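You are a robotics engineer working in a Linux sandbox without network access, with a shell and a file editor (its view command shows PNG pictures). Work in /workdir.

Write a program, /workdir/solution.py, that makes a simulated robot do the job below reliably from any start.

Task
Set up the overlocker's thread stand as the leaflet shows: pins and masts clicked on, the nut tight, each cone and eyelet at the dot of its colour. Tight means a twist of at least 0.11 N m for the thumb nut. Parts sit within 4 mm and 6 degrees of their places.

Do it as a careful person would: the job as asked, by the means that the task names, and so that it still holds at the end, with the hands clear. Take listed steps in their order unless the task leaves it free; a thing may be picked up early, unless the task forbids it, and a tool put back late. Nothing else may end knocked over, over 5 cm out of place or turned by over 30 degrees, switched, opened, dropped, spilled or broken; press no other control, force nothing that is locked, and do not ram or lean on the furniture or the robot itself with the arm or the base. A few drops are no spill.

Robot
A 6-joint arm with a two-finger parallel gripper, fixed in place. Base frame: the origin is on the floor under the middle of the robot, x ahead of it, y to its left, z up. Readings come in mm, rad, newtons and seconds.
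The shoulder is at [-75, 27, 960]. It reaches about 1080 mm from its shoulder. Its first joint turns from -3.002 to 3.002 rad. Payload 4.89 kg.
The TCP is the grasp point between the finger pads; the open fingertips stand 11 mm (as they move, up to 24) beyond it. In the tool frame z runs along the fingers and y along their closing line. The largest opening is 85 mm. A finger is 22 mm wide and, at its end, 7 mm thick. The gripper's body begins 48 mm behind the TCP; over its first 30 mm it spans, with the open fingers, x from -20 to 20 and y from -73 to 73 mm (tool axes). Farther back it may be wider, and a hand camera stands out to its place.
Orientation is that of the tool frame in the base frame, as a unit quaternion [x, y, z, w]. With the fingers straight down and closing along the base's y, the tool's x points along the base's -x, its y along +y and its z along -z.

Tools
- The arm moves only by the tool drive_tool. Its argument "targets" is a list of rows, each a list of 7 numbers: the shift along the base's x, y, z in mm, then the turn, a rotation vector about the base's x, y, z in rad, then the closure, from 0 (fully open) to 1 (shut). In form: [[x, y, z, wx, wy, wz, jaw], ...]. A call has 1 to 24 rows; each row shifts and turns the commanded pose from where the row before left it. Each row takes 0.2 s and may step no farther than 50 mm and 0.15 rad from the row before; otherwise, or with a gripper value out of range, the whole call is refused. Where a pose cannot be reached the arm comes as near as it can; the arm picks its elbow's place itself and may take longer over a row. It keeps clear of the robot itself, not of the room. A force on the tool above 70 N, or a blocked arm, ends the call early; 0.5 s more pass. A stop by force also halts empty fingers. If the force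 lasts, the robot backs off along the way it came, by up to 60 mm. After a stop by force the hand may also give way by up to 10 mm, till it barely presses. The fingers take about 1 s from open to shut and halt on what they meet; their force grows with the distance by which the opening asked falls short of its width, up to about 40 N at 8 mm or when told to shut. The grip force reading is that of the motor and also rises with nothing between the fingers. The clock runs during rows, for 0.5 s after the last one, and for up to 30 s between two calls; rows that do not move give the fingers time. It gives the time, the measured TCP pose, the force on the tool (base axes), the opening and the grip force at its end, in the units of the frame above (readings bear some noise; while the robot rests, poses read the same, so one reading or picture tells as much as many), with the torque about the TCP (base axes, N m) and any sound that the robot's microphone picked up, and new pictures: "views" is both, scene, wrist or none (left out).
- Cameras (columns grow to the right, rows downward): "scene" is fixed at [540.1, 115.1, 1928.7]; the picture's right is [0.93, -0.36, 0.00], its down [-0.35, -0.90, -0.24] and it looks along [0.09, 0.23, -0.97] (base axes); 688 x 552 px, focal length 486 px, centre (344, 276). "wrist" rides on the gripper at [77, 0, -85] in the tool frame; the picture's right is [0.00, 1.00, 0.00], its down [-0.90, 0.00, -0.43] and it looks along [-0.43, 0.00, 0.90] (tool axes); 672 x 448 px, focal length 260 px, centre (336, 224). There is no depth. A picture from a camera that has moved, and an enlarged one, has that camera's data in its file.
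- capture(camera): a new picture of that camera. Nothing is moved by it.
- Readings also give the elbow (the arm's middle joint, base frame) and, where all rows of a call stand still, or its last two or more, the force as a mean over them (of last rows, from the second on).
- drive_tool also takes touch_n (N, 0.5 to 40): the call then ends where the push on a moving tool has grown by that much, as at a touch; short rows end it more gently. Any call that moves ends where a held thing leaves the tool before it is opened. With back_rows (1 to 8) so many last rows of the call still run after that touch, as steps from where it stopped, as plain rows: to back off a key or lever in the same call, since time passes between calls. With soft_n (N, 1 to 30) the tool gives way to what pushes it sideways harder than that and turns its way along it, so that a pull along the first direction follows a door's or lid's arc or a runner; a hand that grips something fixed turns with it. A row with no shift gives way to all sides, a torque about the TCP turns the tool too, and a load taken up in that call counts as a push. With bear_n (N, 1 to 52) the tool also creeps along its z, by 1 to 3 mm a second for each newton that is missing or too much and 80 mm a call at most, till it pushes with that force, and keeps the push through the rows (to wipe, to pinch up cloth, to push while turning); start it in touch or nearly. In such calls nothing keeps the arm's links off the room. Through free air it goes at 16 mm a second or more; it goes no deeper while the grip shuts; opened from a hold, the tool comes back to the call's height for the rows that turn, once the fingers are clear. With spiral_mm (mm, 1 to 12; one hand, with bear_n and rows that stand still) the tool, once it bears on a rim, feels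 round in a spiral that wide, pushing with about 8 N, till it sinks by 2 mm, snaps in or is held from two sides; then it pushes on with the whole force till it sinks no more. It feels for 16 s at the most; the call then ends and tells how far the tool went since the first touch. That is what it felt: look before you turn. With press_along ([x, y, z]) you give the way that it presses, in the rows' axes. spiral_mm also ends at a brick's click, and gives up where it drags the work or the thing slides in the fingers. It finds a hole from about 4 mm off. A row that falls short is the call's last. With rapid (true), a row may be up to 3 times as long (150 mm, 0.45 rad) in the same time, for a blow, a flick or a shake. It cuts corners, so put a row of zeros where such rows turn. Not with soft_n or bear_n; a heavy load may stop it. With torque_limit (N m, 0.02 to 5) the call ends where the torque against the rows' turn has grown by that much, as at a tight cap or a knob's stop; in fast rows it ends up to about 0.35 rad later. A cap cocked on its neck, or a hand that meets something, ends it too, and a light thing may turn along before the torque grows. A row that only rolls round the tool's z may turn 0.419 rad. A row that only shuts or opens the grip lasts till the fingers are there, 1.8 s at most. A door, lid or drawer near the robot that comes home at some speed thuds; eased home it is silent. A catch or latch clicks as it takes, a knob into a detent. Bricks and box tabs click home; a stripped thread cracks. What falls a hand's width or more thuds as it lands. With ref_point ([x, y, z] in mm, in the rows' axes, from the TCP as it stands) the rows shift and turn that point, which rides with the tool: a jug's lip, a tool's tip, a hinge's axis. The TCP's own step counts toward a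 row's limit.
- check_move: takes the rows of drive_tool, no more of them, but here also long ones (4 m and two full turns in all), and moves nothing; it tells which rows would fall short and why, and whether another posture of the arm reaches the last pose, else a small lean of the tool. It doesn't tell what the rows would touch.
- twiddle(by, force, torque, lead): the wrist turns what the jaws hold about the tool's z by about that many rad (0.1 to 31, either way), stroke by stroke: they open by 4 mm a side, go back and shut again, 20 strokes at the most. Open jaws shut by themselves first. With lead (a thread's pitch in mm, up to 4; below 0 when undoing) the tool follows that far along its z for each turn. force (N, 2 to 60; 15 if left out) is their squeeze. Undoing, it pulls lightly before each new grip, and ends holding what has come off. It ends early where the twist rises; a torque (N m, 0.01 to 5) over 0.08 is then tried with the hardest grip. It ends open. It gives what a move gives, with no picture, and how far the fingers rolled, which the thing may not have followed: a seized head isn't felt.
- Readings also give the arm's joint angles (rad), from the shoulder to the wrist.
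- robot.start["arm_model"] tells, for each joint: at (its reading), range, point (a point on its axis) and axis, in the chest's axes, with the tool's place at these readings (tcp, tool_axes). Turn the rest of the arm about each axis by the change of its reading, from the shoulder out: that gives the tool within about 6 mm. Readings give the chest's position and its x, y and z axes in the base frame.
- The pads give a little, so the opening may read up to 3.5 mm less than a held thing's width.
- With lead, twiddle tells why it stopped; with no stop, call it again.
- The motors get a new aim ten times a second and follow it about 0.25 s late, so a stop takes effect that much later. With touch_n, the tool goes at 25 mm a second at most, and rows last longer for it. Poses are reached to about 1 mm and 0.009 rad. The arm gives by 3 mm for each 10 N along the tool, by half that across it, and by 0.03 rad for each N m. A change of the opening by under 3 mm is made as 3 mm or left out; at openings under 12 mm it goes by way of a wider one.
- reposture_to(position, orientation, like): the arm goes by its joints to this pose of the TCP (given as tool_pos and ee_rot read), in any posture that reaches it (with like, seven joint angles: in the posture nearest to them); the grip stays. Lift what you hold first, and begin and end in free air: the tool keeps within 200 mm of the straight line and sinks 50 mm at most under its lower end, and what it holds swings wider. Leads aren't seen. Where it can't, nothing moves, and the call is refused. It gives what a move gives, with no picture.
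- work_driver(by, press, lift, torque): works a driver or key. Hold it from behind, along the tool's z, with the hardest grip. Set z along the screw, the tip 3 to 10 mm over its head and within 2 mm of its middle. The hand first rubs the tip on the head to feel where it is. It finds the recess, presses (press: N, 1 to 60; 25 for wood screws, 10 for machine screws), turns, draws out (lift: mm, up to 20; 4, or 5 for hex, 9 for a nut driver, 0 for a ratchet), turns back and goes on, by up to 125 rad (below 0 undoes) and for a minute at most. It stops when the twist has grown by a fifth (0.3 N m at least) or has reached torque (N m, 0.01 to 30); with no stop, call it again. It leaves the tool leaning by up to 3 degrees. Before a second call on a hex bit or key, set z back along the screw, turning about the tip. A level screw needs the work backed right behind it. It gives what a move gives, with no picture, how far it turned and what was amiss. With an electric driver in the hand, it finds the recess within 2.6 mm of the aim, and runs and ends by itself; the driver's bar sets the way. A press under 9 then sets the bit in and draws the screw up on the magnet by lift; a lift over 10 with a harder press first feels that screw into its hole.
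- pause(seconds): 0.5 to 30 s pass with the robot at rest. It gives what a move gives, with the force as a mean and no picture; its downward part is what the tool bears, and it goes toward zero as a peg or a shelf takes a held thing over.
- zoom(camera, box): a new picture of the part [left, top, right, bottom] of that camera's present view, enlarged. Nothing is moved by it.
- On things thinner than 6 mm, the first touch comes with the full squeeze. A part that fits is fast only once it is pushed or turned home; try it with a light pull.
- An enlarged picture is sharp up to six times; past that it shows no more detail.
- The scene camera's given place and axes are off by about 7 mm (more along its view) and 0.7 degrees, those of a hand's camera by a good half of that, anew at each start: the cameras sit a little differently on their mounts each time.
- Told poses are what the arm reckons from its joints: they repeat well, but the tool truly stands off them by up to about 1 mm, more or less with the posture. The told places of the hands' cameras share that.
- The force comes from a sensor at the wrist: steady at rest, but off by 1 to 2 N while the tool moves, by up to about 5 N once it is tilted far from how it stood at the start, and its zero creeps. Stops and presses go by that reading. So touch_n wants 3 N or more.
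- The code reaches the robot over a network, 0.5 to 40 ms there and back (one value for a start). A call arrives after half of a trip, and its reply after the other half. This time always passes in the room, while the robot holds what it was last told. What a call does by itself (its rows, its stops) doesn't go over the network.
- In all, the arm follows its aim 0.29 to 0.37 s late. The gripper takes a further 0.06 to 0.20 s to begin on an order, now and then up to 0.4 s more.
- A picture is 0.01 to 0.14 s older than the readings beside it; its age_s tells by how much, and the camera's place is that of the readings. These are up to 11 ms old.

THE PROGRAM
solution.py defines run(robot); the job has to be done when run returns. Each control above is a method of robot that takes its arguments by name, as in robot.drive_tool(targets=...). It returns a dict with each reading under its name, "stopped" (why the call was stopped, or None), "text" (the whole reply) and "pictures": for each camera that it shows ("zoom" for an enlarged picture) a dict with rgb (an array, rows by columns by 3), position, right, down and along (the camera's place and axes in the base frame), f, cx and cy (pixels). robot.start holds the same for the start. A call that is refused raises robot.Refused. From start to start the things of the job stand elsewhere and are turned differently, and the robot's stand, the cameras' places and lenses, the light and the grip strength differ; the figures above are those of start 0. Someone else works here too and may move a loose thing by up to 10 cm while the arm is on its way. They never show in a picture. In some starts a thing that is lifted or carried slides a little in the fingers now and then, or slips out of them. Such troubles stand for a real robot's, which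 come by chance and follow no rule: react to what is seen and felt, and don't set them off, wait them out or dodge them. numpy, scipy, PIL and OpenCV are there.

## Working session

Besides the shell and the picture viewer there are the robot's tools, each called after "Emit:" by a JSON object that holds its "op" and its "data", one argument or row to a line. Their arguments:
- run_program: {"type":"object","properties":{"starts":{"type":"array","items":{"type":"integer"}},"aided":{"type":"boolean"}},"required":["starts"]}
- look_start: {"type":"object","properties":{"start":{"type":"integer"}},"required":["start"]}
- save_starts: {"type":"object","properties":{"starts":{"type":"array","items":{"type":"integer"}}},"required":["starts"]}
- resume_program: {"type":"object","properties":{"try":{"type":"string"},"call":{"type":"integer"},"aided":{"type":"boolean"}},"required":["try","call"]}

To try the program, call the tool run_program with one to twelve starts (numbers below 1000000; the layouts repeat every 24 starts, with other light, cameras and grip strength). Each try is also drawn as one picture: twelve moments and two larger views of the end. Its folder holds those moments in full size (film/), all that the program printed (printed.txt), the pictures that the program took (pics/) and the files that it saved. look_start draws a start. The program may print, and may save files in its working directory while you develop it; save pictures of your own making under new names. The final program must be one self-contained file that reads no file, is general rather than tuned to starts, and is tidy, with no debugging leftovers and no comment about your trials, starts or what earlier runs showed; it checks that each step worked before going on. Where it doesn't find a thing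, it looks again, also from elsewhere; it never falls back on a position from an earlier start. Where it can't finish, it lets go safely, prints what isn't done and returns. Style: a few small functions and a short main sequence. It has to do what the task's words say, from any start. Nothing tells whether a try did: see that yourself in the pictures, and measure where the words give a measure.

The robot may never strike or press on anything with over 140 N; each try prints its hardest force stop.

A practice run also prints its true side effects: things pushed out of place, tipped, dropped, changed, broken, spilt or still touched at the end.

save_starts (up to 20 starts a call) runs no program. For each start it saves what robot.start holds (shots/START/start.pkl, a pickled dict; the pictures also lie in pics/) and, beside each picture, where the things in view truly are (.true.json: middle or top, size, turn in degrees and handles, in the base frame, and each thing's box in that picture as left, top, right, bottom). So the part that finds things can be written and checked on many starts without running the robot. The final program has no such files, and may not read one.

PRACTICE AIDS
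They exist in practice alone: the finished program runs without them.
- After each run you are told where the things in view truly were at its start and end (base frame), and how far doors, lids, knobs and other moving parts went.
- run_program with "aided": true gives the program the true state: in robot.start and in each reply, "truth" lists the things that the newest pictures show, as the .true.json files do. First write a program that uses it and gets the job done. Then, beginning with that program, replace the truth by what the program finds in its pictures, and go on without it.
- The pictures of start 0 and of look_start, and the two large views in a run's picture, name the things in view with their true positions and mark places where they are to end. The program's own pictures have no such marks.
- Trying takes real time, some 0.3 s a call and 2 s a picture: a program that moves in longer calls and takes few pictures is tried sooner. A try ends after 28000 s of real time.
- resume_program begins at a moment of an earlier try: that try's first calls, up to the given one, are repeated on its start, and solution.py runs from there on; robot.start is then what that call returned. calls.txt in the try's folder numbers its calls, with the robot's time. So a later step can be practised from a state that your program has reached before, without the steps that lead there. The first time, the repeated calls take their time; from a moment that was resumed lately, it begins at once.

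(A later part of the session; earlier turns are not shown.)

Emit:
{"op": "run_program", "data": {
  "starts": [7,1],
  "aided": true
}}

```text
start 7: the program ran to its end; ended at 732 s after 383 calls; force stops 0; side effects: none; picture: runs/024_start7/film.png
truly, at the start (base frame, mm): thread stand base middle [575.0, -398.0, 756.0], turned -132.0 degrees; cone holder middle [675.0, -516.0, 756.0], turned 177.0 degrees; thread cone middle [932.0, -184.0, 795.0], turned -168.0 degrees; cone holder middle [339.0, -825.0, 756.0], turned 69.0 degrees; thread cone middle [658.0, -143.0, 795.0], turned -132.0 degrees; cone holder middle [159.0, -574.0, 756.0], turned 166.0 degrees; thread cone middle [761.0, -447.0, 795.0], turned 94.0 degrees; cone holder middle [296.0, -685.0, 756.0], turned 53.0 degrees; thread cone middle [818.0, -104.0, 795.0], turned 48.0 degrees; thread guide bar middle [342.0, -368.0, 746.0], turned 75.0 degrees; long mast middle [222.0, -719.0, 752.0], turned 44.0 degrees; mast extension middle [330.0, -580.0, 796.0], turned -148.0 degrees; spool pin middle [842.0, -3.0, 749.0], turned -139.0 degrees; spool pin middle [673.0, -34.0, 749.0], turned 106.0 degrees; spool pin middle [607.0, -74.0, 748.0], turned 48.0 degrees; spool pin middle [452.0, -201.0, 748.0], turned -178.0 degrees
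truly, at the end (base frame, mm): thread stand base middle [575.0, -397.0, 756.0], turned -131.0 degrees; cone holder middle [590.0, -360.0, 780.0], turned 106.0 degrees; thread cone middle [932.0, -184.0, 795.0], turned -168.0 degrees; cone holder middle [487.0, -477.0, 780.0], turned 58.0 degrees; thread cone middle [658.0, -143.0, 795.0], turned -132.0 degrees; cone holder middle [642.0, -301.0, 780.0], turned -117.0 degrees; thread cone middle [761.0, -447.0, 795.0], turned 94.0 degrees; cone holder middle [539.0, -419.0, 780.0], turned -5.0 degrees; thread cone middle [818.0, -104.0, 795.0], turned 48.0 degrees; thread guide bar middle [338.0, -366.0, 746.0], turned 72.0 degrees; long mast middle [613.0, -431.0, 815.0], turned 139.0 degrees; mast extension middle [613.0, -431.0, 911.0], turned -131.0 degrees; spool pin middle [487.0, -476.0, 785.0], turned 85.0 degrees; thumb nut middle [181.0, -497.0, 748.0], turned 144.0 degrees
0.01] force [-1.2, 0.1, 1.5]
   hold 0.92 slide 0.18 [-0.14 -0.    1.27  0.   -0.1   0.  ]
   base 0.98 [-0.01 -0.4  -0.28]
   touch [ 0.5  -0.01  0.9 ] [0.1, -0.5, 1.3] [0.02, -0.18, 0.01]
      bear [614.5, -432.2, 835.9] [-1.5, 3.1, 23.6] [0.2, -0.03, 0.01] None
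   pressed [ 1.2  -0.31 -4.9 ] [1.3, 0.0, 6.8] snap
   base 0.98 [-0.38  0.44 -0.04]
   confirm long mast 0.83 [ 0.38 -0.85] | true long mast [0.65 0.08 0.05] yaw 139.0 tilt 0 z [752.0, 877.0]
@call 354 clock 678.3 real 829 cpu 68
   examine mast extension 0.87 [ 329.74 -580.37  796.45] moved [2.39 0.49 0.  ] | true mast extension [ 0.26  0.37 -0.45] yaw -148.0 tilt 0 z [740.0, 852.0]
   plan mast extension cost 94 w 12 askew 0.0 up 1 lean 50->50 q [-1.48  0.78  2.2   3.81  1.25 -0.29] -> [-0.91  0.55  2.04  3.46  1.43 -0.12]
   confirm mast extension 0.81 [ 0.67 -1.2 ] | true mast extension [ 0.26  0.37 -0.45] yaw -148.0 tilt 0 z [740.0, 852.0]
   grip 11.8 slip [0.06 0.03 0.69] [ 0.17 -0.15 -0.17] force [-1.3, -0.8, 0.2]
   hold 0.93 slide 0.46 [-1.71 -0.    3.77 -0.   -1.1   0.  ]
   base 0.96 [-0.72  0.54  0.04]
   touch [ 0.52 -0.21 21.1 ] [-0.3, -1.3, 1.1] [0.17, -0.02, 0.18]
      bear [607.7, -426.4, 907.2] [2.5, -2.4, 18.5] [0.05, -0.25, 0.31] None
   pressed [ 0.92 -0.31 -0.2 ] [2.2, -2.6, 4.3] snap
   base 0.98 [ 1.23 -0.68 -0.02]
   confirm mast extension 0.80 [-0.59 -0.16] | true mast extension [ 0.12  0.22 -0.45] yaw -131.0 tilt 0 z [855.0, 967.0]
@call 375 clock 718.2 real 876 cpu 69
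   examine guide bar 0.97 [ 335.43 -367.4   746.45] moved [ 1.89 -1.    0.  ] | true thread guide bar [ 6.57 -0.6  -0.45] yaw 75.0 tilt 0 z [740.0, 752.0]
   plan guide bar cost 34 w 22 askew 0.0 up 1 lean 0->0 q [-1.22  0.38  2.28  2.66  1.57  0.61] -> [-0.85  0.53  1.34  1.87  1.57 -1.7 ]
   confirm guide bar 0.96 [-0.42  0.17] | true thread guide bar [ 6.57 -0.6  -0.45] yaw 75.0 tilt 0 z [740.0, 752.0]
   grip 21.8 slip [ 0.17  0.2  -0.3 ] [-0.16  0.02 -0.2 ] force [-0.4, -0.6, 1.6]
   ! 383 drive_tool stopped in row 2: the held thing left the tool; the commanded pose is now the measured one None
Setback: the guide bar did not come off the table.
   last: clock: 731.5 | tool_pos: [335.6, -367.3, 796.7] | ee_rot: [0.796, 0.605, -0.001, -0.003] | ft_force: [-0.6, 0.0, 1.0] | ft_torque: [-0.02, -0.11, 0.0] | gripper_width: 0.0 | gripper_force: 15.9 | joint angles: [-1.222, 0.297, 0.0, 2.262, 2.555, 1.574, 0.62] | elbow: [108.9, -115.1, 1365.9] | joints allow a turn about
end calls 383 real 892 cpu 69

start 1: the program ran to its end; ended at 1052 s after 537 calls; force stops 0; side effects: cone green is still touched; picture: runs/024_start1/film.png
truly, at the start (base frame, mm): thread stand base middle [729.0, 507.0, 756.0], turned 116.0 degrees; cone holder middle [543.0, 339.0, 756.0], turned 114.0 degrees; thread cone middle [448.0, 826.0, 795.0], turned -32.0 degrees; cone holder middle [856.0, 100.0, 756.0], turned -51.0 degrees; thread cone middle [483.0, 628.0, 795.0], turned -58.0 degrees; cone holder middle [885.0, 298.0, 756.0], turned -2.0 degrees; thread cone middle [541.0, 732.0, 795.0], turned -12.0 degrees; cone holder middle [992.0, 258.0, 756.0], turned -32.0 degrees; thread cone middle [381.0, 740.0, 795.0], turned 153.0 degrees; thread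 guide bar middle [637.0, 354.0, 746.0], turned 133.0 degrees; long mast middle [1098.0, 233.0, 752.0], turned -48.0 degrees; mast extension middle [1018.0, 151.0, 796.0], turned -45.0 degrees; spool pin middle [258.0, 705.0, 748.0], turned 126.0 degrees; spool pin middle [333.0, 524.0, 748.0], turned 177.0 degrees; spool pin middle [394.0, 576.0, 748.0], turned -92.0 degrees; spool pin middle [453.0, 521.0, 748.0], turned 169.0 degrees
truly, at the end (base frame, mm): thread stand base middle [730.0, 507.0, 756.0], turned 116.0 degrees; cone holder middle [758.0, 477.0, 780.0], turned 80.0 degrees; thread cone middle [448.0, 826.0, 795.0], turned -32.0 degrees; cone holder middle [690.0, 618.0, 780.0], turned 5.0 degrees; thread cone middle [483.0, 628.0, 825.0], turned -58.0 degrees; cone holder middle [724.0, 547.0, 780.0], turned 54.0 degrees; thread cone middle [528.0, 489.0, 795.0], turned -3.0 degrees; cone holder middle [792.0, 408.0, 780.0], turned 24.0 degrees; thread cone middle [317.0, 656.0, 795.0], turned 153.0 degrees; thread guide bar middle [690.0, 488.0, 950.0], turned 116.0 degrees; long mast middle [684.0, 485.0, 815.0], turned -154.0 degrees; mast extension middle [684.0, 485.0, 911.0], turned -63.0 degrees; spool pin middle [724.0, 548.0, 785.0], turned -62.0 degrees; spool pin middle [758.0, 477.0, 785.0], turned -5.0 degrees; thumb nut middle [684.0, 485.0, 964.0], turned 127.0 degrees; fabric bolt middle [655.0, 1017.0, 779.0], turned -43.0 degrees
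blue cone 0.95 [-0.5  -0.28] | true thread cone [ 0.15  0.38 -0.42] yaw 153.0 tilt 0 z [740.0, 850.0]
   grip 44.8 slip [ 0.35 -0.22  0.26] [0.18 0.37 0.  ] force [-0.8, 0.5, -0.1]
Setback: a place is out of reach.
   last: clock: 924.3 | tool_pos: [381.4, 740.2, 880.6] | ee_rot: [-0.5, 0.866, 0.003, -0.002] | ft_force: [0.3, 0.5, -1.3] | ft_torque: [-0.07, 0.05, -0.01] | gripper_width: 44.8 | gripper_force: 30.6 | joint angles: [0.993, 0.857, 0.0, 1.014, 1.869, 1.564, -0.054] | elbow: [230.0, 273.0, 1238.1] | joints allow a turn about 
   hold 0.95 slide 0.99 [-2.77  0.   -1.91  0.   -3.14  0.  ]
   down [-0.08  0.15  0.2 ]
@call 507 clock 940.1 real 1482 cpu 86
   examine red cone 0.85 [539.81 731.26 795.42] moved [-0.86 -0.31  0.  ] | true thread cone [ 1.19  0.74 -0.42] yaw -12.0 tilt 0 z [740.0, 850.0]
   plan red cone cost 110 w 45 askew 0.0 up 1 lean 5->5 q [0.83 1.18 0.45 1.54 1.54 0.3 ] -> [0.53 1.1  0.51 1.52 1.56 0.08]
   confirm red cone 0.87 [-0.46  0.28] | true thread cone [ 1.19  0.74 -0.42] yaw -12.0 tilt 0 z [740.0, 850.0]
   grip 44.0 slip [-0.14  0.19  0.58] [ 0.    0.1  -0.07] force [0.3, -0.1, 0.7]
Setback: a place is out of reach.
   last: clock: 987.0 | tool_pos: [540.1, 731.4, 881.0] | ee_rot: [-0.258, 0.965, -0.011, -0.043] | ft_force: [-0.1, 0.3, -0.7] | ft_torque: [-0.03, 0.0, 0.0] | gripper_width: 43.5 | gripper_force: 30.6 | joint angles: [0.827, 1.175, 0.0, 0.377, 1.468, 1.543, 0.305] | elbow: [320.0, 293.9, 1124.1] | joints allow a turn about 
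   hold 0.84 slide 1.22 [-3.02 -0.   -2.96 -0.   -3.9  -0.  ]
   down [0.34 0.13 4.33]
@call 529 clock 1004.3 real 1568 cpu 120
   examine green cone 0.96 [481.51 626.95 795.42] moved [-0.45 -0.21  0.  ] | true thread cone [ 1.49  1.05 -0.42] yaw -58.0 tilt 0 z [740.0, 850.0]
   plan green cone cost 88 w 45 askew 0.0 up 1 lean 10->10 q [0.8  0.85 1.07 1.75 1.57 0.01] -> [ 0.47  1.13  0.48  1.45  1.66 -0.5 ]
   confirm green cone 0.90 [-0.2  -0.33] | true thread cone [ 1.49  1.05 -0.42] yaw -58.0 tilt 0 z [740.0, 850.0]
   grip 43.5 slip [ 0.09  0.05 -0.05] [-0.09  0.02 -0.05] force [-0.5, -0.1, 0.6]
Setback: a place is out of reach.
   last: clock: 1051.7 | tool_pos: [482.2, 627.6, 880.1] | ee_rot: [-0.381, 0.92, -0.035, -0.082] | ft_force: [-0.2, 0.2, -0.8] | ft_torque: [-0.03, -0.03, 0.01] | gripper_width: 43.5 | gripper_force: 29.6 | joint angles: [0.801, 0.827, 0.0, 1.031, 1.682, 1.571, 0.017] | elbow: [272.9, 229.1, 1248.2] | joints allow a turn abo
end calls 537 real 1632 cpu 153
```

```bash
cd /workdir && cut -c1-175 runs/024_start7/printed.txt | grep -v "bear\|plan\|found" | sed 's/ | true.*//' | head -150
```

```text
@call 0 clock 0.0 real 0 cpu 0
   camera [-2.72  3.02 -2.61] [-0.29  0.05  0.06] base [ 575.1  -398.3   740.45] [0.22 0.14 0.14 0.11 0.09 0.07 0.05 0.03]
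@call 24 clock 51.0 real 78 cpu 27
   examine spool pin 0.87 [673.38 -34.52 749.06] moved [-1.7  -1.77  0.  ]
   confirm spool pin 0.90 [-0.52  0.22]
   grip 8.1 slip [0.04 0.01 0.29] [ 0.34 -0.19  0.07] force [-1.4, -0.9, 0.3]
   hold 0.76 slide 0.95 [-1.88  0.    0.96 -0.   -0.88 -0.  ]
   down [ 0.12  0.24 -1.45]
@call 40 clock 108.4 real 132 cpu 32
   examine spool pin 0.89 [711.58 -13.31 773.45] moved [ 0.19 -0.43  0.  ]
   confirm spool pin 0.88 [-0.22  0.02]
   grip 8.1 slip [-0.08 -0.19 -0.18] [-0.15 -0.21 -0.04] force [-0.4, -0.6, 1.2]
   hold 0.94 slide 0.17 [ 0.32 -0.   -0.59 -0.   -0.59  0.  ]
   base 0.98 [-0.21 -0.62 -0.09]
   touch [0.17 0.39 7.5 ] [0.9, 2.4, 0.7] [0.14, -0.15, 0.01]
   pressed [ 0.77  0.29 -1.5 ] [3.2, 2.6, 3.9] snap
   base 0.98 [0.22 0.69 0.06]
   confirm spool pin 0.82 [0.18 0.11]
@call 62 clock 145.7 real 174 cpu 34
   examine spool pin 0.87 [ 452.27 -201.55  749.06] moved [ 0.52 -2.17  0.  ]
   confirm spool pin 0.79 [-0.1   0.44]
   grip 7.8 slip [-0.49  0.12 -0.41] [ 0.09  0.18 -0.01] force [2.2, -1.7, 3.7]
   hold 0.69 slide 0.44 [-1.76  0.    2.42 -0.   -4.12 -0.  ]
   down [ 0.03 -0.5   0.13]
@call 78 clock 179.3 real 215 cpu 38
   examine spool pin 0.91 [ 543.12 -182.74  773.45] moved [-0.17 -1.14  0.  ]
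   confirm spool pin 0.90 [ 0.16 -0.07]
   grip 8.1 slip [-0.02 -0.36  0.32] [ 0.22 -0.07  0.31] force [-0.1, -0.3, 0.9]
   hold 0.88 slide 0.14 [ 0.75  0.   -1.48  0.   -0.97 -0.  ]
   base 0.98 [ 0.28 -0.13  0.03]
   touch [-0.21  0.29  6.7 ] [-0.1, -0.8, 0.7] [0.11, -0.07, 0.01]
   pressed [ 0.39 -0.01 -2.5 ] [-0.9, 0.9, 3.8] snap
   base 0.98 [-0.19  0.08 -0.02]
   confirm spool pin 0.83 [0.04 0.18]
@call 99 clock 214.6 real 257 cpu 40
   examine spool pin 0.85 [842.42  -3.67 749.06] moved [-0.06 -0.3   0.  ]
   confirm spool pin 0.73 [-0.04  0.34]
   grip 8.1 slip [ 0.33 -0.18  0.35] [-0.05 -0.48 -0.08] force [0.7, -1.0, 2.6]
   ! 108 drive_tool stopped in row 24: the held thing left the tool; the commanded pose is now the measured one thud
Setback: the arm stopped short (stopped in row 24: the held thing left the tool; the commanded pose is now the measured one).
   last: clock: 236.2 | tool_pos: [532.5, -168.8, 950.8] | ee_rot: [0.657, 0.476, 0.518, -0.272] | ft_force: [2.8, -2.0, 4.2] | ft_torque: [-0.51, 0.47, 0.49] | gripper_width:
@call 116 clock 246.2 real 298 cpu 45
   examine spool pin 0.90 [607.18 -74.57 749.06] moved [-1.95 -2.89  0.  ]
   confirm spool pin 0.90 [-0.16 -0.3 ]
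   grip 7.8 slip [-0.01 -0.48 -0.12] [-0.27  0.15  0.08] force [-0.3, -0.8, 1.2]
   hold 0.90 slide 0.72 [ 0.41  0.    1.85  0.   -2.37  0.  ]
   down [ 0.18 -0.09  0.1 ]
@call 131 clock 275.1 real 328 cpu 47
   examine spool pin 0.89 [711.99   7.14 749.06] moved [ 0.45 -0.79  0.  ]
   confirm spool pin 0.85 [ 0.02 -0.15]
   grip 7.8 slip [-0.58  0.09  0.53] [ 0.04 -0.12  0.18] force [-0.8, 0.6, 1.4]
   hold 0.86 slide 1.83 [-1.98  0.    8.72 -0.   -6.37  0.  ]
   down [-0.22 -0.29 -1.19]
@call 146 clock 305.1 real 362 cpu 50
   examine spool pin 0.89 [708.53   8.08 773.45] moved [-2.63  0.53  0.  ]
   confirm spool pin 0.85 [-0.   -0.14]
   grip 8.1 slip [ 0.07 -0.28  0.22] [ 0.34 -0.01  0.3 ] force [-0.5, -0.5, 1.0]
   hold 0.94 slide 0.05 [ 0.19  0.   -0.62  0.   -0.52 -0.  ]
   base 0.98 [ 0.41 -0.36  0.06]
   touch [-0.15  0.39  7.  ] [-0.5, 0.8, 1.5] [-0.04, -0.12, 0.0]
   pressed [ 0.35 -0.21 -2.4 ] [-0.4, 1.0, 4.4] snap
   base 0.98 [-0.33  0.56  0.07]
   confirm spool pin 0.85 [ 0.11 -0.23]
@call 167 clock 341.2 real 404 cpu 52
   examine spool pin 0.89 [ 792.21 -249.07  749.06] moved [-1.31 -0.89  0.  ]
   confirm spool pin 0.83 [-0.62  0.19]
   grip 8.1 slip [-0.05 -0.41 -0.51] [ 0.19 -0.23 -0.51] force [1.4, -2.2, 2.5]
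   hold 0.73 slide 0.59 [-2.47  0.    4.12 -0.   -2.39 -0.  ]
   down [ 0.11 -0.5  -0.52]
@call 183 clock 374.6 real 443 cpu 53
   examine spool pin 0.89 [ 753.76 -223.11  773.45] moved [0.07 0.45 0.  ]
   confirm spool pin 0.90 [ 0.12 -0.45]
   grip 8.1 slip [-0.16 -0.29  0.32] [-0.31  0.19  0.04] force [-0.5, 0.0, 0.7]
   hold 0.91 slide 0.21 [ 0.14 -0.   -0.22  0.   -0.47  0.  ]
   base 0.98 [ 0.41 -0.49 -0.07]
   touch [-0.01  0.11  8.1 ] [-0.2, -0.3, 1.2] [0.08, -0.19, 0.0]
   pressed [ 0.29 -0.19 -1.2 ] [1.7, 0.2, 3.4] snap
   base 0.98 [-0.47  0.8   0.14]
   confirm spool pin 0.81 [-0.18 -0.32]
@call 205 clock 410.7 real 487 cpu 54
   examine cone holder 0.91 [ 158.96 -574.64  756.3 ] moved [3.29 0.77 0.  ]
   confirm cone holder 0.91 [-0.31 -0.22]
   grip 49.6 slip [0.24 0.34 0.14] [ 0.08 -0.41  0.16] force [-0.8, 0.0, 1.2]
   hold 0.91 slide 0.31 [-0.15 -0.    0.53 -0.   -0.76  0.  ]
   base 0.99 [-0.21 -0.64 -0.31]
   touch [-0.28 -0.44 52.2 ] [-0.7, -0.1, -0.2] [0.02, -0.12, 0.0]
   pressed [-0.18 -0.14 36.3 ] [-0.2, -0.2, 0.7] 
   hold 0.91 slide 0.31 [-0.15 -0.    0.54 -0.   -0.76  0.  ]
   base 0.99 [-0.35 -0.17 -0.  ]
   touch [0.67 0.13 6.  ] [0.2, 0.9, -0.4] [0.02, -0.05, 0.0]
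   pressed [-0.83  2.03 -0.2 ] [-1.8, 0.1, 1.1] 
   base 0.98 [-0.78  0.97  0.27]
   confirm cone holder 0.92 [0.07 0.06]
@call 234 clock 459.7 real 559 cpu 55
   examine cone holder 0.89 [ 675.05 -516.36  756.3 ] moved [-0.15  1.7   0.  ]
   confirm cone holder 0.91 [-0.   -0.08]
   grip 49.6 slip [-0.05 -0.04  0.54] [0.04 0.34 0.07] force [0.3, -0.1, 0.8]
   hold 0.91 slide 0.33 [-0.98 -0.    0.52  0.   -0.89  0.  ]
   base 0.98 [ 0.1  -0.43  0.23]
   touch [0.29 0.21 5.6 ] [-1.1, 1.2, 0.4] [0.06, -0.12, 0.01]
   pressed [ 0.29  0.31 -0.1 ] [0.0, 3.2, 1.5] 
   base 0.98 [ 0.    0.19 -0.1 ]
   confirm cone holder 0.93 [ 0.23 -0.88]
@call 256 clock 495.1 real 609 cpu 56
   examine cone holder 0.86 [ 295.62 -685.56  756.3 ] moved [ 0.78 -0.65  0.  ]
   confirm cone holder 0.90 [-0.24 -0.19]
   grip 50.3 slip [ 0.38 -0.24  0.34] [ 0.03  0.11 -0.02] force [-1.0, 0.3, 0.8]
   hold 0.92 slide 0.25 [-0.78  0.    0.51 -0.   -0.65  0.  ]
   base 0.98 [-0.21 -0.07  0.07]
   touch [0.21 0.53 3.1 ] [0.4, 1.0, 0.5] [-0.1, -0.04, 0.02]
   pressed [ 0.41  0.33 -0.1 ] [0.2, 3.6, 3.6] 
   base 0.98 [ 0.42 -0.07  0.03]
   confirm cone holder 0.93 [-0.05 -0.79]
@call 277 clock 532.3 real 656 cpu 57
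   examine cone holder 0.92 [ 338.91 -825.09  756.3 ] moved [2.72 3.36 0.  ]
   confirm cone holder 0.90 [ 0.02 -0.13]
   grip 50.7 slip [0.11 0.21 0.52] [-0.07 -0.01 -0.12] force [-0.4, 0.1, 0.5]
   hold 0.92 slide 0.25 [-0.07 -0.    0.44 -0.   -0.59 -0.  ]
   base 0.98 [-0.29  0.13  0.16]
   touch [-0.07  0.18 -0.2 ] [-0.5, 0.5, 0.4] [-0.07, -0.09, 0.02]
   base 0.99 [0.68 0.57 0.16]
   confirm cone holder 0.93 [-0.98 -0.39]
@call 297 clock 565.8 real 696 cpu 58
   examine long mast 0.90 [ 222.55 -719.41  752.52] moved [0.53 0.4  0.  ]
   confirm long mast 0.91 [-0.01  0.59]
   grip 11.8 slip [-0.16  0.14  0.26] [-0.38 -0.25 -0.11] force [-2.9, 0.7, 1.0]
   hold 0.94 slide 0.63 [-1.58  0.    1.08  0.   -1.7   0.  ]
   down [ 0.12  0.12 -0.3 ]
@call 314 clock 602.0 real 734 cpu 60
   examine long mast 0.87 [ 228.13 -686.48  802.95] moved [ 0.02 -1.52  0.  ]
   confirm long mast 0.84 [ 0.03 -0.24]
   grip 11.8 slip [-0.33 -0.22  0.11] [ 0.35 -0.29  0.21] force [-0.8, 0.4, 0.1]
   ! 323 drive_tool stopped in row 3: the held thing left the tool; the commanded pose is now the measured one None
Setback: the arm stopped short (stopped in row 3: the held thing left the tool; the commanded pose is now the measured one).
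   last: clock: 616.9 | tool_pos: [226.8, -672.6, 909.6] | ee_rot: [0.641, 0.768, 0.002, 0.0] | ft_force: [-0.7, 0.5, 0.5] | ft_torque: [-0.07, -0.12, -0.01] | gripper_width: 
@call 332 clock 629.1 real 772 cpu 67
   examine long mast 0.85 [ 228.28 -686.66  802.95] moved [4.95 1.49 0.  ]
   confirm long mast 0.83 [-0.12  0.03]
   grip 11.8 slip [ 0.32 -0.54  0.01] [ 0.09 -0.07 -0.01] force [-1.2, 0.1, 1.5]
   hold 0.92 slide 0.18 [-0.14 -0.    1.27  0.   -0.1   0.  ]
   base 0.98 [-0.01 -0.4  -0.28]
   touch [ 0.5  -0.01  0.9 ] [0.1, -0.5, 1.3] [0.02, -0.18, 0.01]
   pressed [ 1.2  -0.31 -4.9 ] [1.3, 0.0, 6.8] snap
   base 0.98 [-0.38  0.44 -0.04]
   confirm long mast 0.83 [ 0.38 -0.85]
@call 354 clock 678.3 real 829 cpu 68
   examine mast extension 0.87 [ 329.74 -580.37  796.45] moved [2.39 0.49 0.  ]
   confirm mast extension 0.81 [ 0.67 -1.2 ]
   grip 11.8 slip [0.06 0.03 0.69] [ 0.17 -0.15 -0.17] force [-1.3, -0.8, 0.2]
   hold 0.93 slide 0.46 [-1.71 -0.    3.77 -0.   -1.1   0.  ]
```

View /workdir/runs/024_start7/film.png

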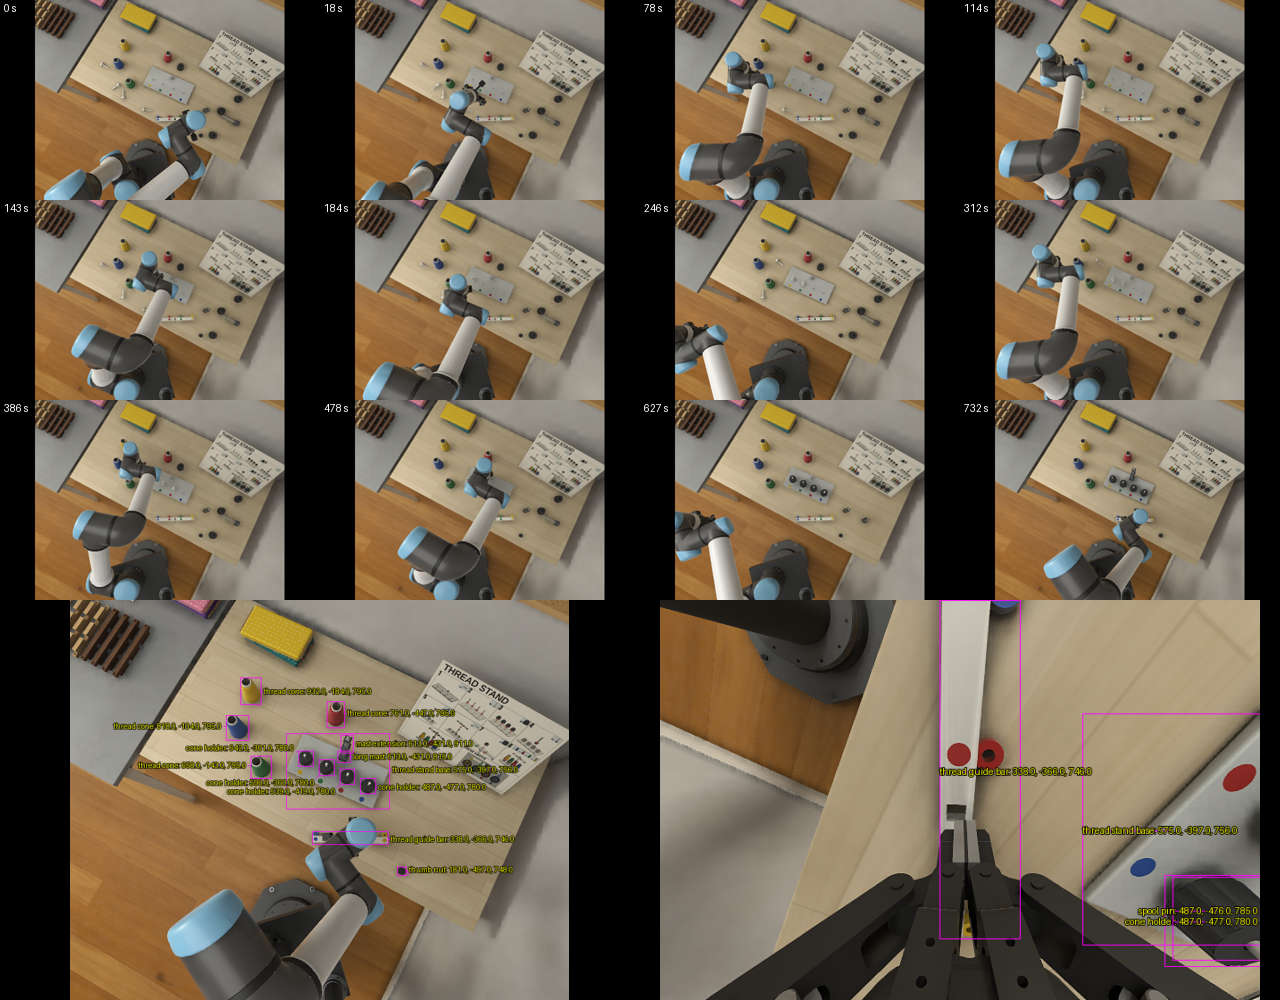

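```bash
cd /workdir && cut -c1-215 runs/024_start1/printed.txt | grep -v "bear\|found\|confirm\|base 0.9" | sed 's/ | true.*//; s/force .*//' | head -170
```

```text
@call 0 clock 0.0 real 0 cpu 0
   camera [-3.26 -2.07 -1.41] [ 0.06  0.32 -0.22] base [728.89 506.07 740.67] [0.22 0.16 0.14 0.13 0.11 0.09 0.06 0.03]
@call 23 clock 47.8 real 71 cpu 22
   examine spool pin 0.90 [256.86 704.06 749.29] moved [1.67 0.86 0.  ]
   plan spool pin cost 264 w 8 askew 0.0 up 1 lean 49->50 q [ 1.37  0.94  1.59  2.88  2.36 -2.06] -> [1.12 0.84 2.02 3.73 1.63 0.05]
   grip 7.5 slip [ 0.01 -0.22 -0.44] [-0.01 -0.42  0.07] 
   hold 0.85 slide 1.03 [-1.75 -0.    5.44  0.   -4.01 -0.  ]
   down [ 0.28  0.45 -1.4 ]
@call 39 clock 98.5 real 121 cpu 27
   examine spool pin 0.90 [251.41 672.58 773.67] moved [-2.91 -4.77  0.  ]
   plan spool pin cost 0 w 8 askew 0.0 up 1 lean 0->0 q [1.1  0.73 1.53 2.25 1.57 0.05] -> [ 0.62  1.16  0.64  1.8   1.57 -0.09]
   grip 7.5 slip [ 0.29  0.42 -0.21] [-0.14 -0.21  0.41] 
   hold 0.90 slide 0.23 [-0.44  0.   -0.11  0.   -0.53  0.  ]
   touch [ 0.18 -0.27  8.3 ] [0.1, 0.1, 0.0] [-0.02, 0.01, 0.0]
   pressed [-0.02 -0.17  0.1 ] [-2.4, -1.2, 7.8] snap
@call 60 clock 134.5 real 163 cpu 30
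   examine spool pin 0.89 [332.39 523.31 749.29] moved [0.4  1.63 0.  ]
   plan spool pin cost 277 w 8 askew 0.0 up 1 lean 39->60 q [1.09 0.79 1.5  1.85 2.1  2.33] -> [0.72 0.87 1.44 1.62 0.71 0.74]
   grip 8.0 slip [-0.29  0.54 -0.07] [0.09 0.16 0.05] 
   hold 0.78 slide 1.53 [-3.71 -0.   10.29  0.   -0.05  0.  ]
   down [ 0.14  0.5  -9.19]
@call 75 clock 167.8 real 199 cpu 33
   examine spool pin 0.89 [279.27 631.93 773.67] moved [ 4.47 -3.43  0.  ]
   plan spool pin cost 0 w 8 askew 0.0 up 1 lean 0->0 q [1.04 0.67 1.63 2.3  1.57 0.08] -> [0.53 1.08 0.79 1.87 1.57 0.08]
   grip 8.0 slip [0.23 0.17 0.69] [-0.05 -0.15  0.03] 
   hold 0.86 slide 0.37 [-0.9   0.    0.44  0.   -0.07 -0.  ]
   touch [-0.32 -0.11  7.  ] [-0.6, -0.1, 1.2] [-0.05, -0.03, 0.01]
   pressed [-0.12  0.09 -0.2 ] [-2.5, -1.3, 9.5] snap
@call 98 clock 207.5 real 246 cpu 35
   examine spool pin 0.89 [452.17 520.51 749.29] moved [-0.73 -0.51  0.  ]
   plan spool pin cost 305 w 8 askew 0.0 up 1 lean 29->70 q [0.88 0.82 1.4  1.94 1.99 2.2 ] -> [0.57 1.29 0.59 0.67 1.37 0.08]
   grip 7.5 slip [ 0.17  1.18 -0.11] [-0.05  0.12  0.29] 
   hold 0.87 slide 0.99 [-2.43 -0.    3.63 -0.   -2.9  -0.  ]
   down [-0.28 -0.36 -1.09]
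@call 114 clock 239.2 real 283 cpu 37
   examine spool pin 0.93 [440.72 465.63 773.67] moved [-1.74 -1.19  0.  ]
   plan spool pin cost 0 w 8 askew 0.0 up 1 lean 0->0 q [0.66 0.55 1.85 2.41 1.57 0.05] -> [ 0.44  1.04  0.88  1.92  1.57 -0.01]
   grip 8.0 slip [0.28 0.67 0.69] [-0.25  0.04 -0.09] 
   hold 0.86 slide 0.50 [-0.85  0.   -0.06  0.   -0.36 -0.  ]
   touch [-0.64 -0.06  8.6 ] [-0.5, -0.4, 0.5] [0.03, 0.0, -0.01]
   pressed [-0.24  0.14 -0.1 ] [-2.9, -0.9, 8.5] snap
@call 135 clock 273.5 real 323 cpu 39
   examine spool pin 0.89 [393.63 575.08 749.29] moved [ 0.83 -0.6   0.  ]
   plan spool pin cost 347 w 8 askew 0.0 up -0 lean 7->6 q [0.87 0.7  1.65 2.38 1.68 1.4 ] -> [ 0.85  0.63  1.84  2.58  1.55 -0.19]
   grip 7.5 slip [-0.04  0.13  0.5 ] [-0.35  0.06 -0.03] 
   hold 0.90 slide 0.36 [ 0.21 -0.    0.83  0.   -0.48 -0.  ]
   down [-0.07 -0.14 -0.6 ]
@call 150 clock 301.2 real 353 cpu 40
   examine spool pin 0.89 [357.97 550.52 749.29] moved [-0.65 -0.38  0.  ]
   plan spool pin cost 264 w 8 askew 0.0 up 1 lean 44->55 q [ 0.9   1.04  0.96  1.25  1.67 -0.11] -> [0.94 0.87 2.21 4.02 1.77 0.14]
   grip 7.5 slip [-0.09 -0.26 -0.4 ] [ 0.27  0.24 -0.08] 
   hold 0.79 slide 0.64 [-1.72 -0.    1.52  0.   -2.05  0.  ]
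   down [ 0.4   0.37 -1.46]
@call 165 clock 329.4 real 382 cpu 41
   examine spool pin 0.91 [358.69 550.54 773.67] moved [-0.7  -0.64  0.  ]
   plan spool pin cost 0 w 8 askew 0.0 up 1 lean 0->0 q [ 0.86  0.6   1.77  2.37  1.57 -0.1 ] -> [ 0.35  1.01  0.93  1.94  1.57 -0.11]
   grip 8.0 slip [0.01 0.16 0.49] [-0.06  0.36  0.03] 
   hold 0.87 slide 0.41 [-0.49  0.   -0.69 -0.   -0.88 -0.  ]
   touch [-0.2   0.24  8.3 ] [-0.8, -0.3, 0.2] [0.05, -0.09, -0.02]
   pressed [-0.    0.34 -0.1 ] [-2.6, -1.0, 8.6] snap
@call 187 clock 364.1 real 424 cpu 42
   examine cone holder 0.88 [855.37  99.59 756.52] moved [-4.42 -0.84  0.  ]
   plan cone holder cost 0 w 50 askew 0.0 up 1 lean 0->0 q [-0.04  0.97  1.12  2.09  1.57 -0.04] -> [ 0.62  1.17  0.66  1.82  1.57 -0.35]
   grip 50.5 slip [0.63 0.21 0.32] [-0.34  0.11  0.46] 
   hold 0.91 slide 0.25 [-0.65 -0.    0.29  0.   -0.27 -0.  ]
   touch [ 0.06 -0.47  0.1 ] [-0.1, 0.5, 0.4] [-0.06, 0.0, 0.01]
@call 207 clock 398.1 real 464 cpu 43
   examine cone holder 0.88 [884.79 297.48 756.52] moved [1.27 0.17 0.  ]
   plan cone holder cost 1 w 50 askew 0.0 up 1 lean 0->0 q [ 0.19  1.18  0.7   1.88  1.57 -0.07] -> [ 0.53  1.1   0.79  1.89  1.57 -0.71]
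   grip 50.0 slip [ 0.41 -0.28  0.32] [-0.1  -0.13  0.06] 
   hold 0.87 slide 0.08 [-0.34 -0.    0.24 -0.   -0.82 -0.  ]
   touch [-0.05  0.62 52.8 ] [0.1, -0.4, -0.3] [0.04, 0.02, -0.01]
   pressed [ 0.15  0.42 33.2 ] [-0.6, -0.1, -0.2] 
   hold 0.87 slide 0.08 [-0.34 -0.    0.24  0.   -0.9  -0.  ]
   touch [ 0.16 -0.42 -0.2 ] [0.0, 0.4, 0.4] [-0.05, -0.01, 0.01]
@call 234 clock 439.3 real 518 cpu 44
   examine cone holder 0.89 [542.26 337.98 756.52] moved [-0.84 -0.85  0.  ]
   plan cone holder cost 1 w 50 askew 0.0 up 1 lean 0->0 q [0.38 0.58 1.9  2.48 1.57 0.12] -> [0.44 1.05 0.89 1.94 1.57 0.77]
   grip 50.5 slip [ 0.04 -0.28 -0.18] [ 0.03 -0.23 -0.07] 
   hold 0.88 slide 0.12 [-0.48  0.    0.24 -0.   -0.91  0.  ]
   touch [-0.15  0.2  -0.2 ] [-0.5, 0.2, 0.8] [0.02, -0.11, 0.01]
@call 254 clock 472.1 real 558 cpu 45
   examine cone holder 0.91 [990.25 256.83 756.52] moved [-1.35 -0.49  0.  ]
   plan cone holder cost 7 w 50 askew 0.0 up 1 lean 15->15 q [ 0.12  1.33  0.46  2.05  1.53 -0.14] -> [ 0.28  0.95  1.16  2.26  1.36 -0.94]
   grip 49.5 slip [-0.21  0.11 -0.02] [-0.13 -0.08  0.16] 
   hold 0.85 slide 0.44 [-0.85  0.    0.24  0.   -0.32  0.  ]
   touch [ 0.47 -0.33 -0.2 ] [0.1, 0.1, 0.7] [-0.12, 0.01, 0.01]
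@call 275 clock 504.1 real 602 cpu 46
   examine long mast 0.86 [1097.22  230.42  752.74] moved [ 0.1 -2.6  0. ]
   plan long mast cost 528 w 32 askew 17.0 up -0 lean 40->39 q [0.2  1.53 0.24 2.43 1.84 0.6 ] -> [0.23 0.82 1.78 3.05 2.1  0.8 ]
   grip 32.5 slip [ 0.17 -0.22  1.26] [ 0.25 -0.23 -0.08] 
   hold 0.95 slide 1.13 [-1.88 -0.    1.53 -0.   -2.39 -0.  ]
   down [ 0.42  0.59 -1.54]
@call 290 clock 531.0 real 637 cpu 46
   examine long mast 0.88 [775.7  133.33 752.74] moved [-3.64  1.88  0.  ]
   plan long mast cost 260 w 12 askew 0.0 up 1 lean 46->50 q [-0.13  1.18  0.69  1.16  1.19  0.41] -> [0.04 0.8  1.99 3.67 1.6  0.02]
   grip 12.0 slip [-0.58 -0.16 -0.66] [-0.18 -0.08  0.22] 
   hold 0.95 slide 0.46 [-1.54 -0.    1.41 -0.   -2.62 -0.  ]
   down [ 0.37 -0.26 -0.69]
@call 305 clock 562.0 real 670 cpu 48
   examine long mast 0.88 [758.11 150.86 803.17] moved [-0.21 -0.74  0.  ]
   plan long mast cost 6 w 12 askew 0.0 up 1 lean 0->0 q [0.02 0.7  1.45 2.15 1.57 0.02] -> [0.49 0.85 1.14 1.99 1.57 0.04]
   grip 12.0 slip [-0.01 -0.06 -0.12] [-0.34  0.23 -0.04] 
   hold 0.94 slide 0.04 [-0.07 -0.    0.09 -0.    0.27 -0.  ]
   touch [ 0.07 -0.5   1.5 ] [-0.1, 0.4, 0.4] [-0.1, -0.03, 0.0]
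   pressed [ 0.27 -1.   -0.1 ] [-3.1, -0.8, 8.9] snap
@call 328 clock 599.5 real 719 cpu 49
   examine mast extension 0.78 [1017.45  150.41  796.67] moved [-1.82 -2.08  0.  ]
   plan mast extension cost 95 w 12 askew 0.0 up 1 lean 50->50 q [-0.14  1.23  0.93  2.78  0.92 -0.69] -> [0.5  0.69 1.75 3.32 1.61 0.03]
   grip 12.0 slip [0.46 0.12 0.07] [ 0.11 -0.27  0.28] 
   hold 0.92 slide 1.69 [ 0.49  0.    5.53  0.   -1.9  -0.  ]
   base 0.87 [-0.29 -1.02  0.1 ]
   touch [-0.47 -0.09 21.29] [-0.6, 1.6, 0.6] [-0.17, 0.05, -0.18]
   pressed [-0.47 -0.29 20.79] [-1.1, 1.8, 11.2] 
   hold 0.92 slide 0.02 [-0.09  0.    0.17  0.   -0.03 -0.  ]
   base 0.88 [0.13 0.49 0.02]
   touch [-0.41  0.34 21.19] [-0.4, 2.2, 0.4] [-0.21, 0.02, -0.26]
   pressed [ 2.49  1.64 -1.41] [0.4, 2.6, 0.3] snap
@call 358 clock 653.7 real 809 cpu 50
   examine guide bar 0.97 [631.13 348.09 746.67] moved [-0.09 -1.02  0.  ]
   plan guide bar cost 35 w 22 askew 0.0 up 1 lean 0->0 q [0.35 0.71 1.64 2.35 1.57 1.16] -> [0.49 0.75 0.97 1.72 1.57 1.61]
   grip 22.0 slip [-0.53  0.21 -0.33] [ 0.15  0.06 -0.1 ] 
   hold 0.92 slide 1.81 [ 1.14  0.    3.24 -0.    0.02 -0.  ]
   touch [0.29 0.95 0.47] [-0.1, 1.3, 0.5] [0.01, -0.03, 0.03]
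@call 379 clock 684.7 real 846 cpu 51
   examine thumb nut 0.96 [912.43  12.08 748.47] moved [-1.   -0.71  0.  ]
   plan thumb nut cost 7 w 26 askew 0.0 up 1 lean 0->0 q [-0.14  1.1   0.86  1.95  1.57  0.12] -> [ 0.49  0.74  0.95  1.69  1.57 -0.49]
   grip 26.0 slip [-0.13 -0.18  0.31] [-0.13 -0.1  -0.06] 
   hold 0.91 slide 0.31 [-0.49  0.    1.21 -0.    0.74 -0.  ]
   touch [ 0.37 -0.29  0.1 ] [-0.2, -0.3, 0.8] [-0.08, -0.03, 0.01]
      roll -0.42 z 988.6 twist -0.01 [0.9, -0.7, 15.1] 25.5 
      roll 2.71 z 988.1 twist 0.00 [0.6, -0.1, 16.1] 25.5 
      roll -2.70 z 991.8 twist 0.01 [-0.7, -0.4, 15.6] 26.0 
      roll 2.72 z 990.6 twist 0.03 [0.3, -0.4, 15.4] 26.0 
      roll -2.69 z 991.8 twist 0.02 [-1.4, 0.5, 16.2] 26.0 
      roll 2.71 z 990.6 twist 0.02 [-1.2, 0.2, 16.3] 26.0 
      roll -2.69 z 990.6 twist 0.04 [-2.0, -0.8, 16.8] 26.0 
      roll 2.71 z 989.4 twist 0.06 [0.1, -0.6, 15.0] 26.0 
      roll -2.69 z 989.8 twist 0.03 [-0.2, -0.9, 17.4] 26.0 
      roll 2.71 z 988.6 twist 0.04 [-0.5, -3.3, 15.7] 26.0 
      roll -2.70 z 988.4 twist 0.02 [-3.0, -0.2, 15.6] 26.0 
      roll 2.71 z 986.7 twist 0.03 [-2.0, -1.5, 16.4] 25.5 
      roll -2.70 z 987.7 twist 0.03 [-2.0, -0.4, 15.6] 25.5 
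      roll 2.72 z 985.9 twist 0.04 [-0.2, -1.2, 17.3] 25.2 
      roll -2.70 z 986.7 twist 0.03 [-3.0, -1.0, 15.8] 25.5 
      roll -0.92 z 986.1 twist 0.09 [-1.6, -0.3, 15.7] 25.5 
      roll -0.85 z 985.9 twist 0.12 [-2.8, -1.0, 16.1] 25.5 
      roll -0.79 z 985.7 twist 0.13 [-2.1, -0.7, 14.4] 25.5 
      roll -0.73 z 985.3 twist 0.14 [-2.2, -0.9, 16.2] 25.5 
      roll -0.68 z 984.9 twist 0.15 [-2.7, -1.9, 16.0] 25.5 
      roll -0.61 z 984.7 twist 0.16 [-2.6, -1.2, 15.6] 25.5 
      roll -0.55 z 984.4 twist 0.19 [-1.7, -0.6, 16.2] 25.5 
      roll -0.49 z 983.9 twist 0.21 [-1.8, -0.5, 14.1] 25.2 
@call 485 clock 878.4 real 1399 cpu 53
   examine blue cone 0.98 [380.85 739.62 795.42] moved [1.86 0.91 0.  ]
   plan blue cone cost 118 w 45 askew 0.0 up 1 lean 0->0 q [ 0.99  0.88  1.05  1.93  1.57 -0.05] -> [ 0.62  1.1   0.52  1.63  1.57 -0.09]
   grip 44.8 slip [ 0.35 -0.22  0.26] [0.18 0.37 0.  ] 
Setback: a place is out of reach.
   last: clock: 924.3 | tool_pos: [381.4, 740.2, 880.6] | ee_rot: [-0.5, 0.866, 0.003, -0.002] | ft_force: [0.3, 0.5, -1.3] | ft_torque: [-0.07, 0.05, -0.01] | gripper_width: 44.8 | gripper_force: 30.6 | joint angle
   hold 0.95 slide 0.99 [-2.77  0.   -1.91  0.   -3.14  0.  ]
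   down [-0.08  0.15  0.2 ]
@call 507 clock 940.1 real 1482 cpu 86
   examine red cone 0.85 [539.81 731.26 795.42] moved [-0.86 -0.31  0.  ]
   plan red cone cost 110 w 45 askew 0.0 up 1 lean 5->5 q [0.83 1.18 0.45 1.54 1.54 0.3 ] -> [0.53 1.1  0.51 1.52 1.56 0.08]
   grip 44.0 slip [-0.14  0.19  0.58] [ 0.    0.1  -0.07] 
Setback: a place is out of reach.
   last: clock: 987.0 | tool_pos: [540.1, 731.4, 881.0] | ee_rot: [-0.258, 0.965, -0.011, -0.043] | ft_force: [-0.1, 0.3, -0.7] | ft_torque: [-0.03, 0.0, 0.0] | gripper_width: 43.5 | gripper_force: 30.6 | joint angl
   hold 0.84 slide 1.22 [-3.02 -0.   -2.96 -0.   -3.9  -0.  ]
   down [0.34 0.13 4.33]
@call 529 clock 1004.3 real 1568 cpu 120
```

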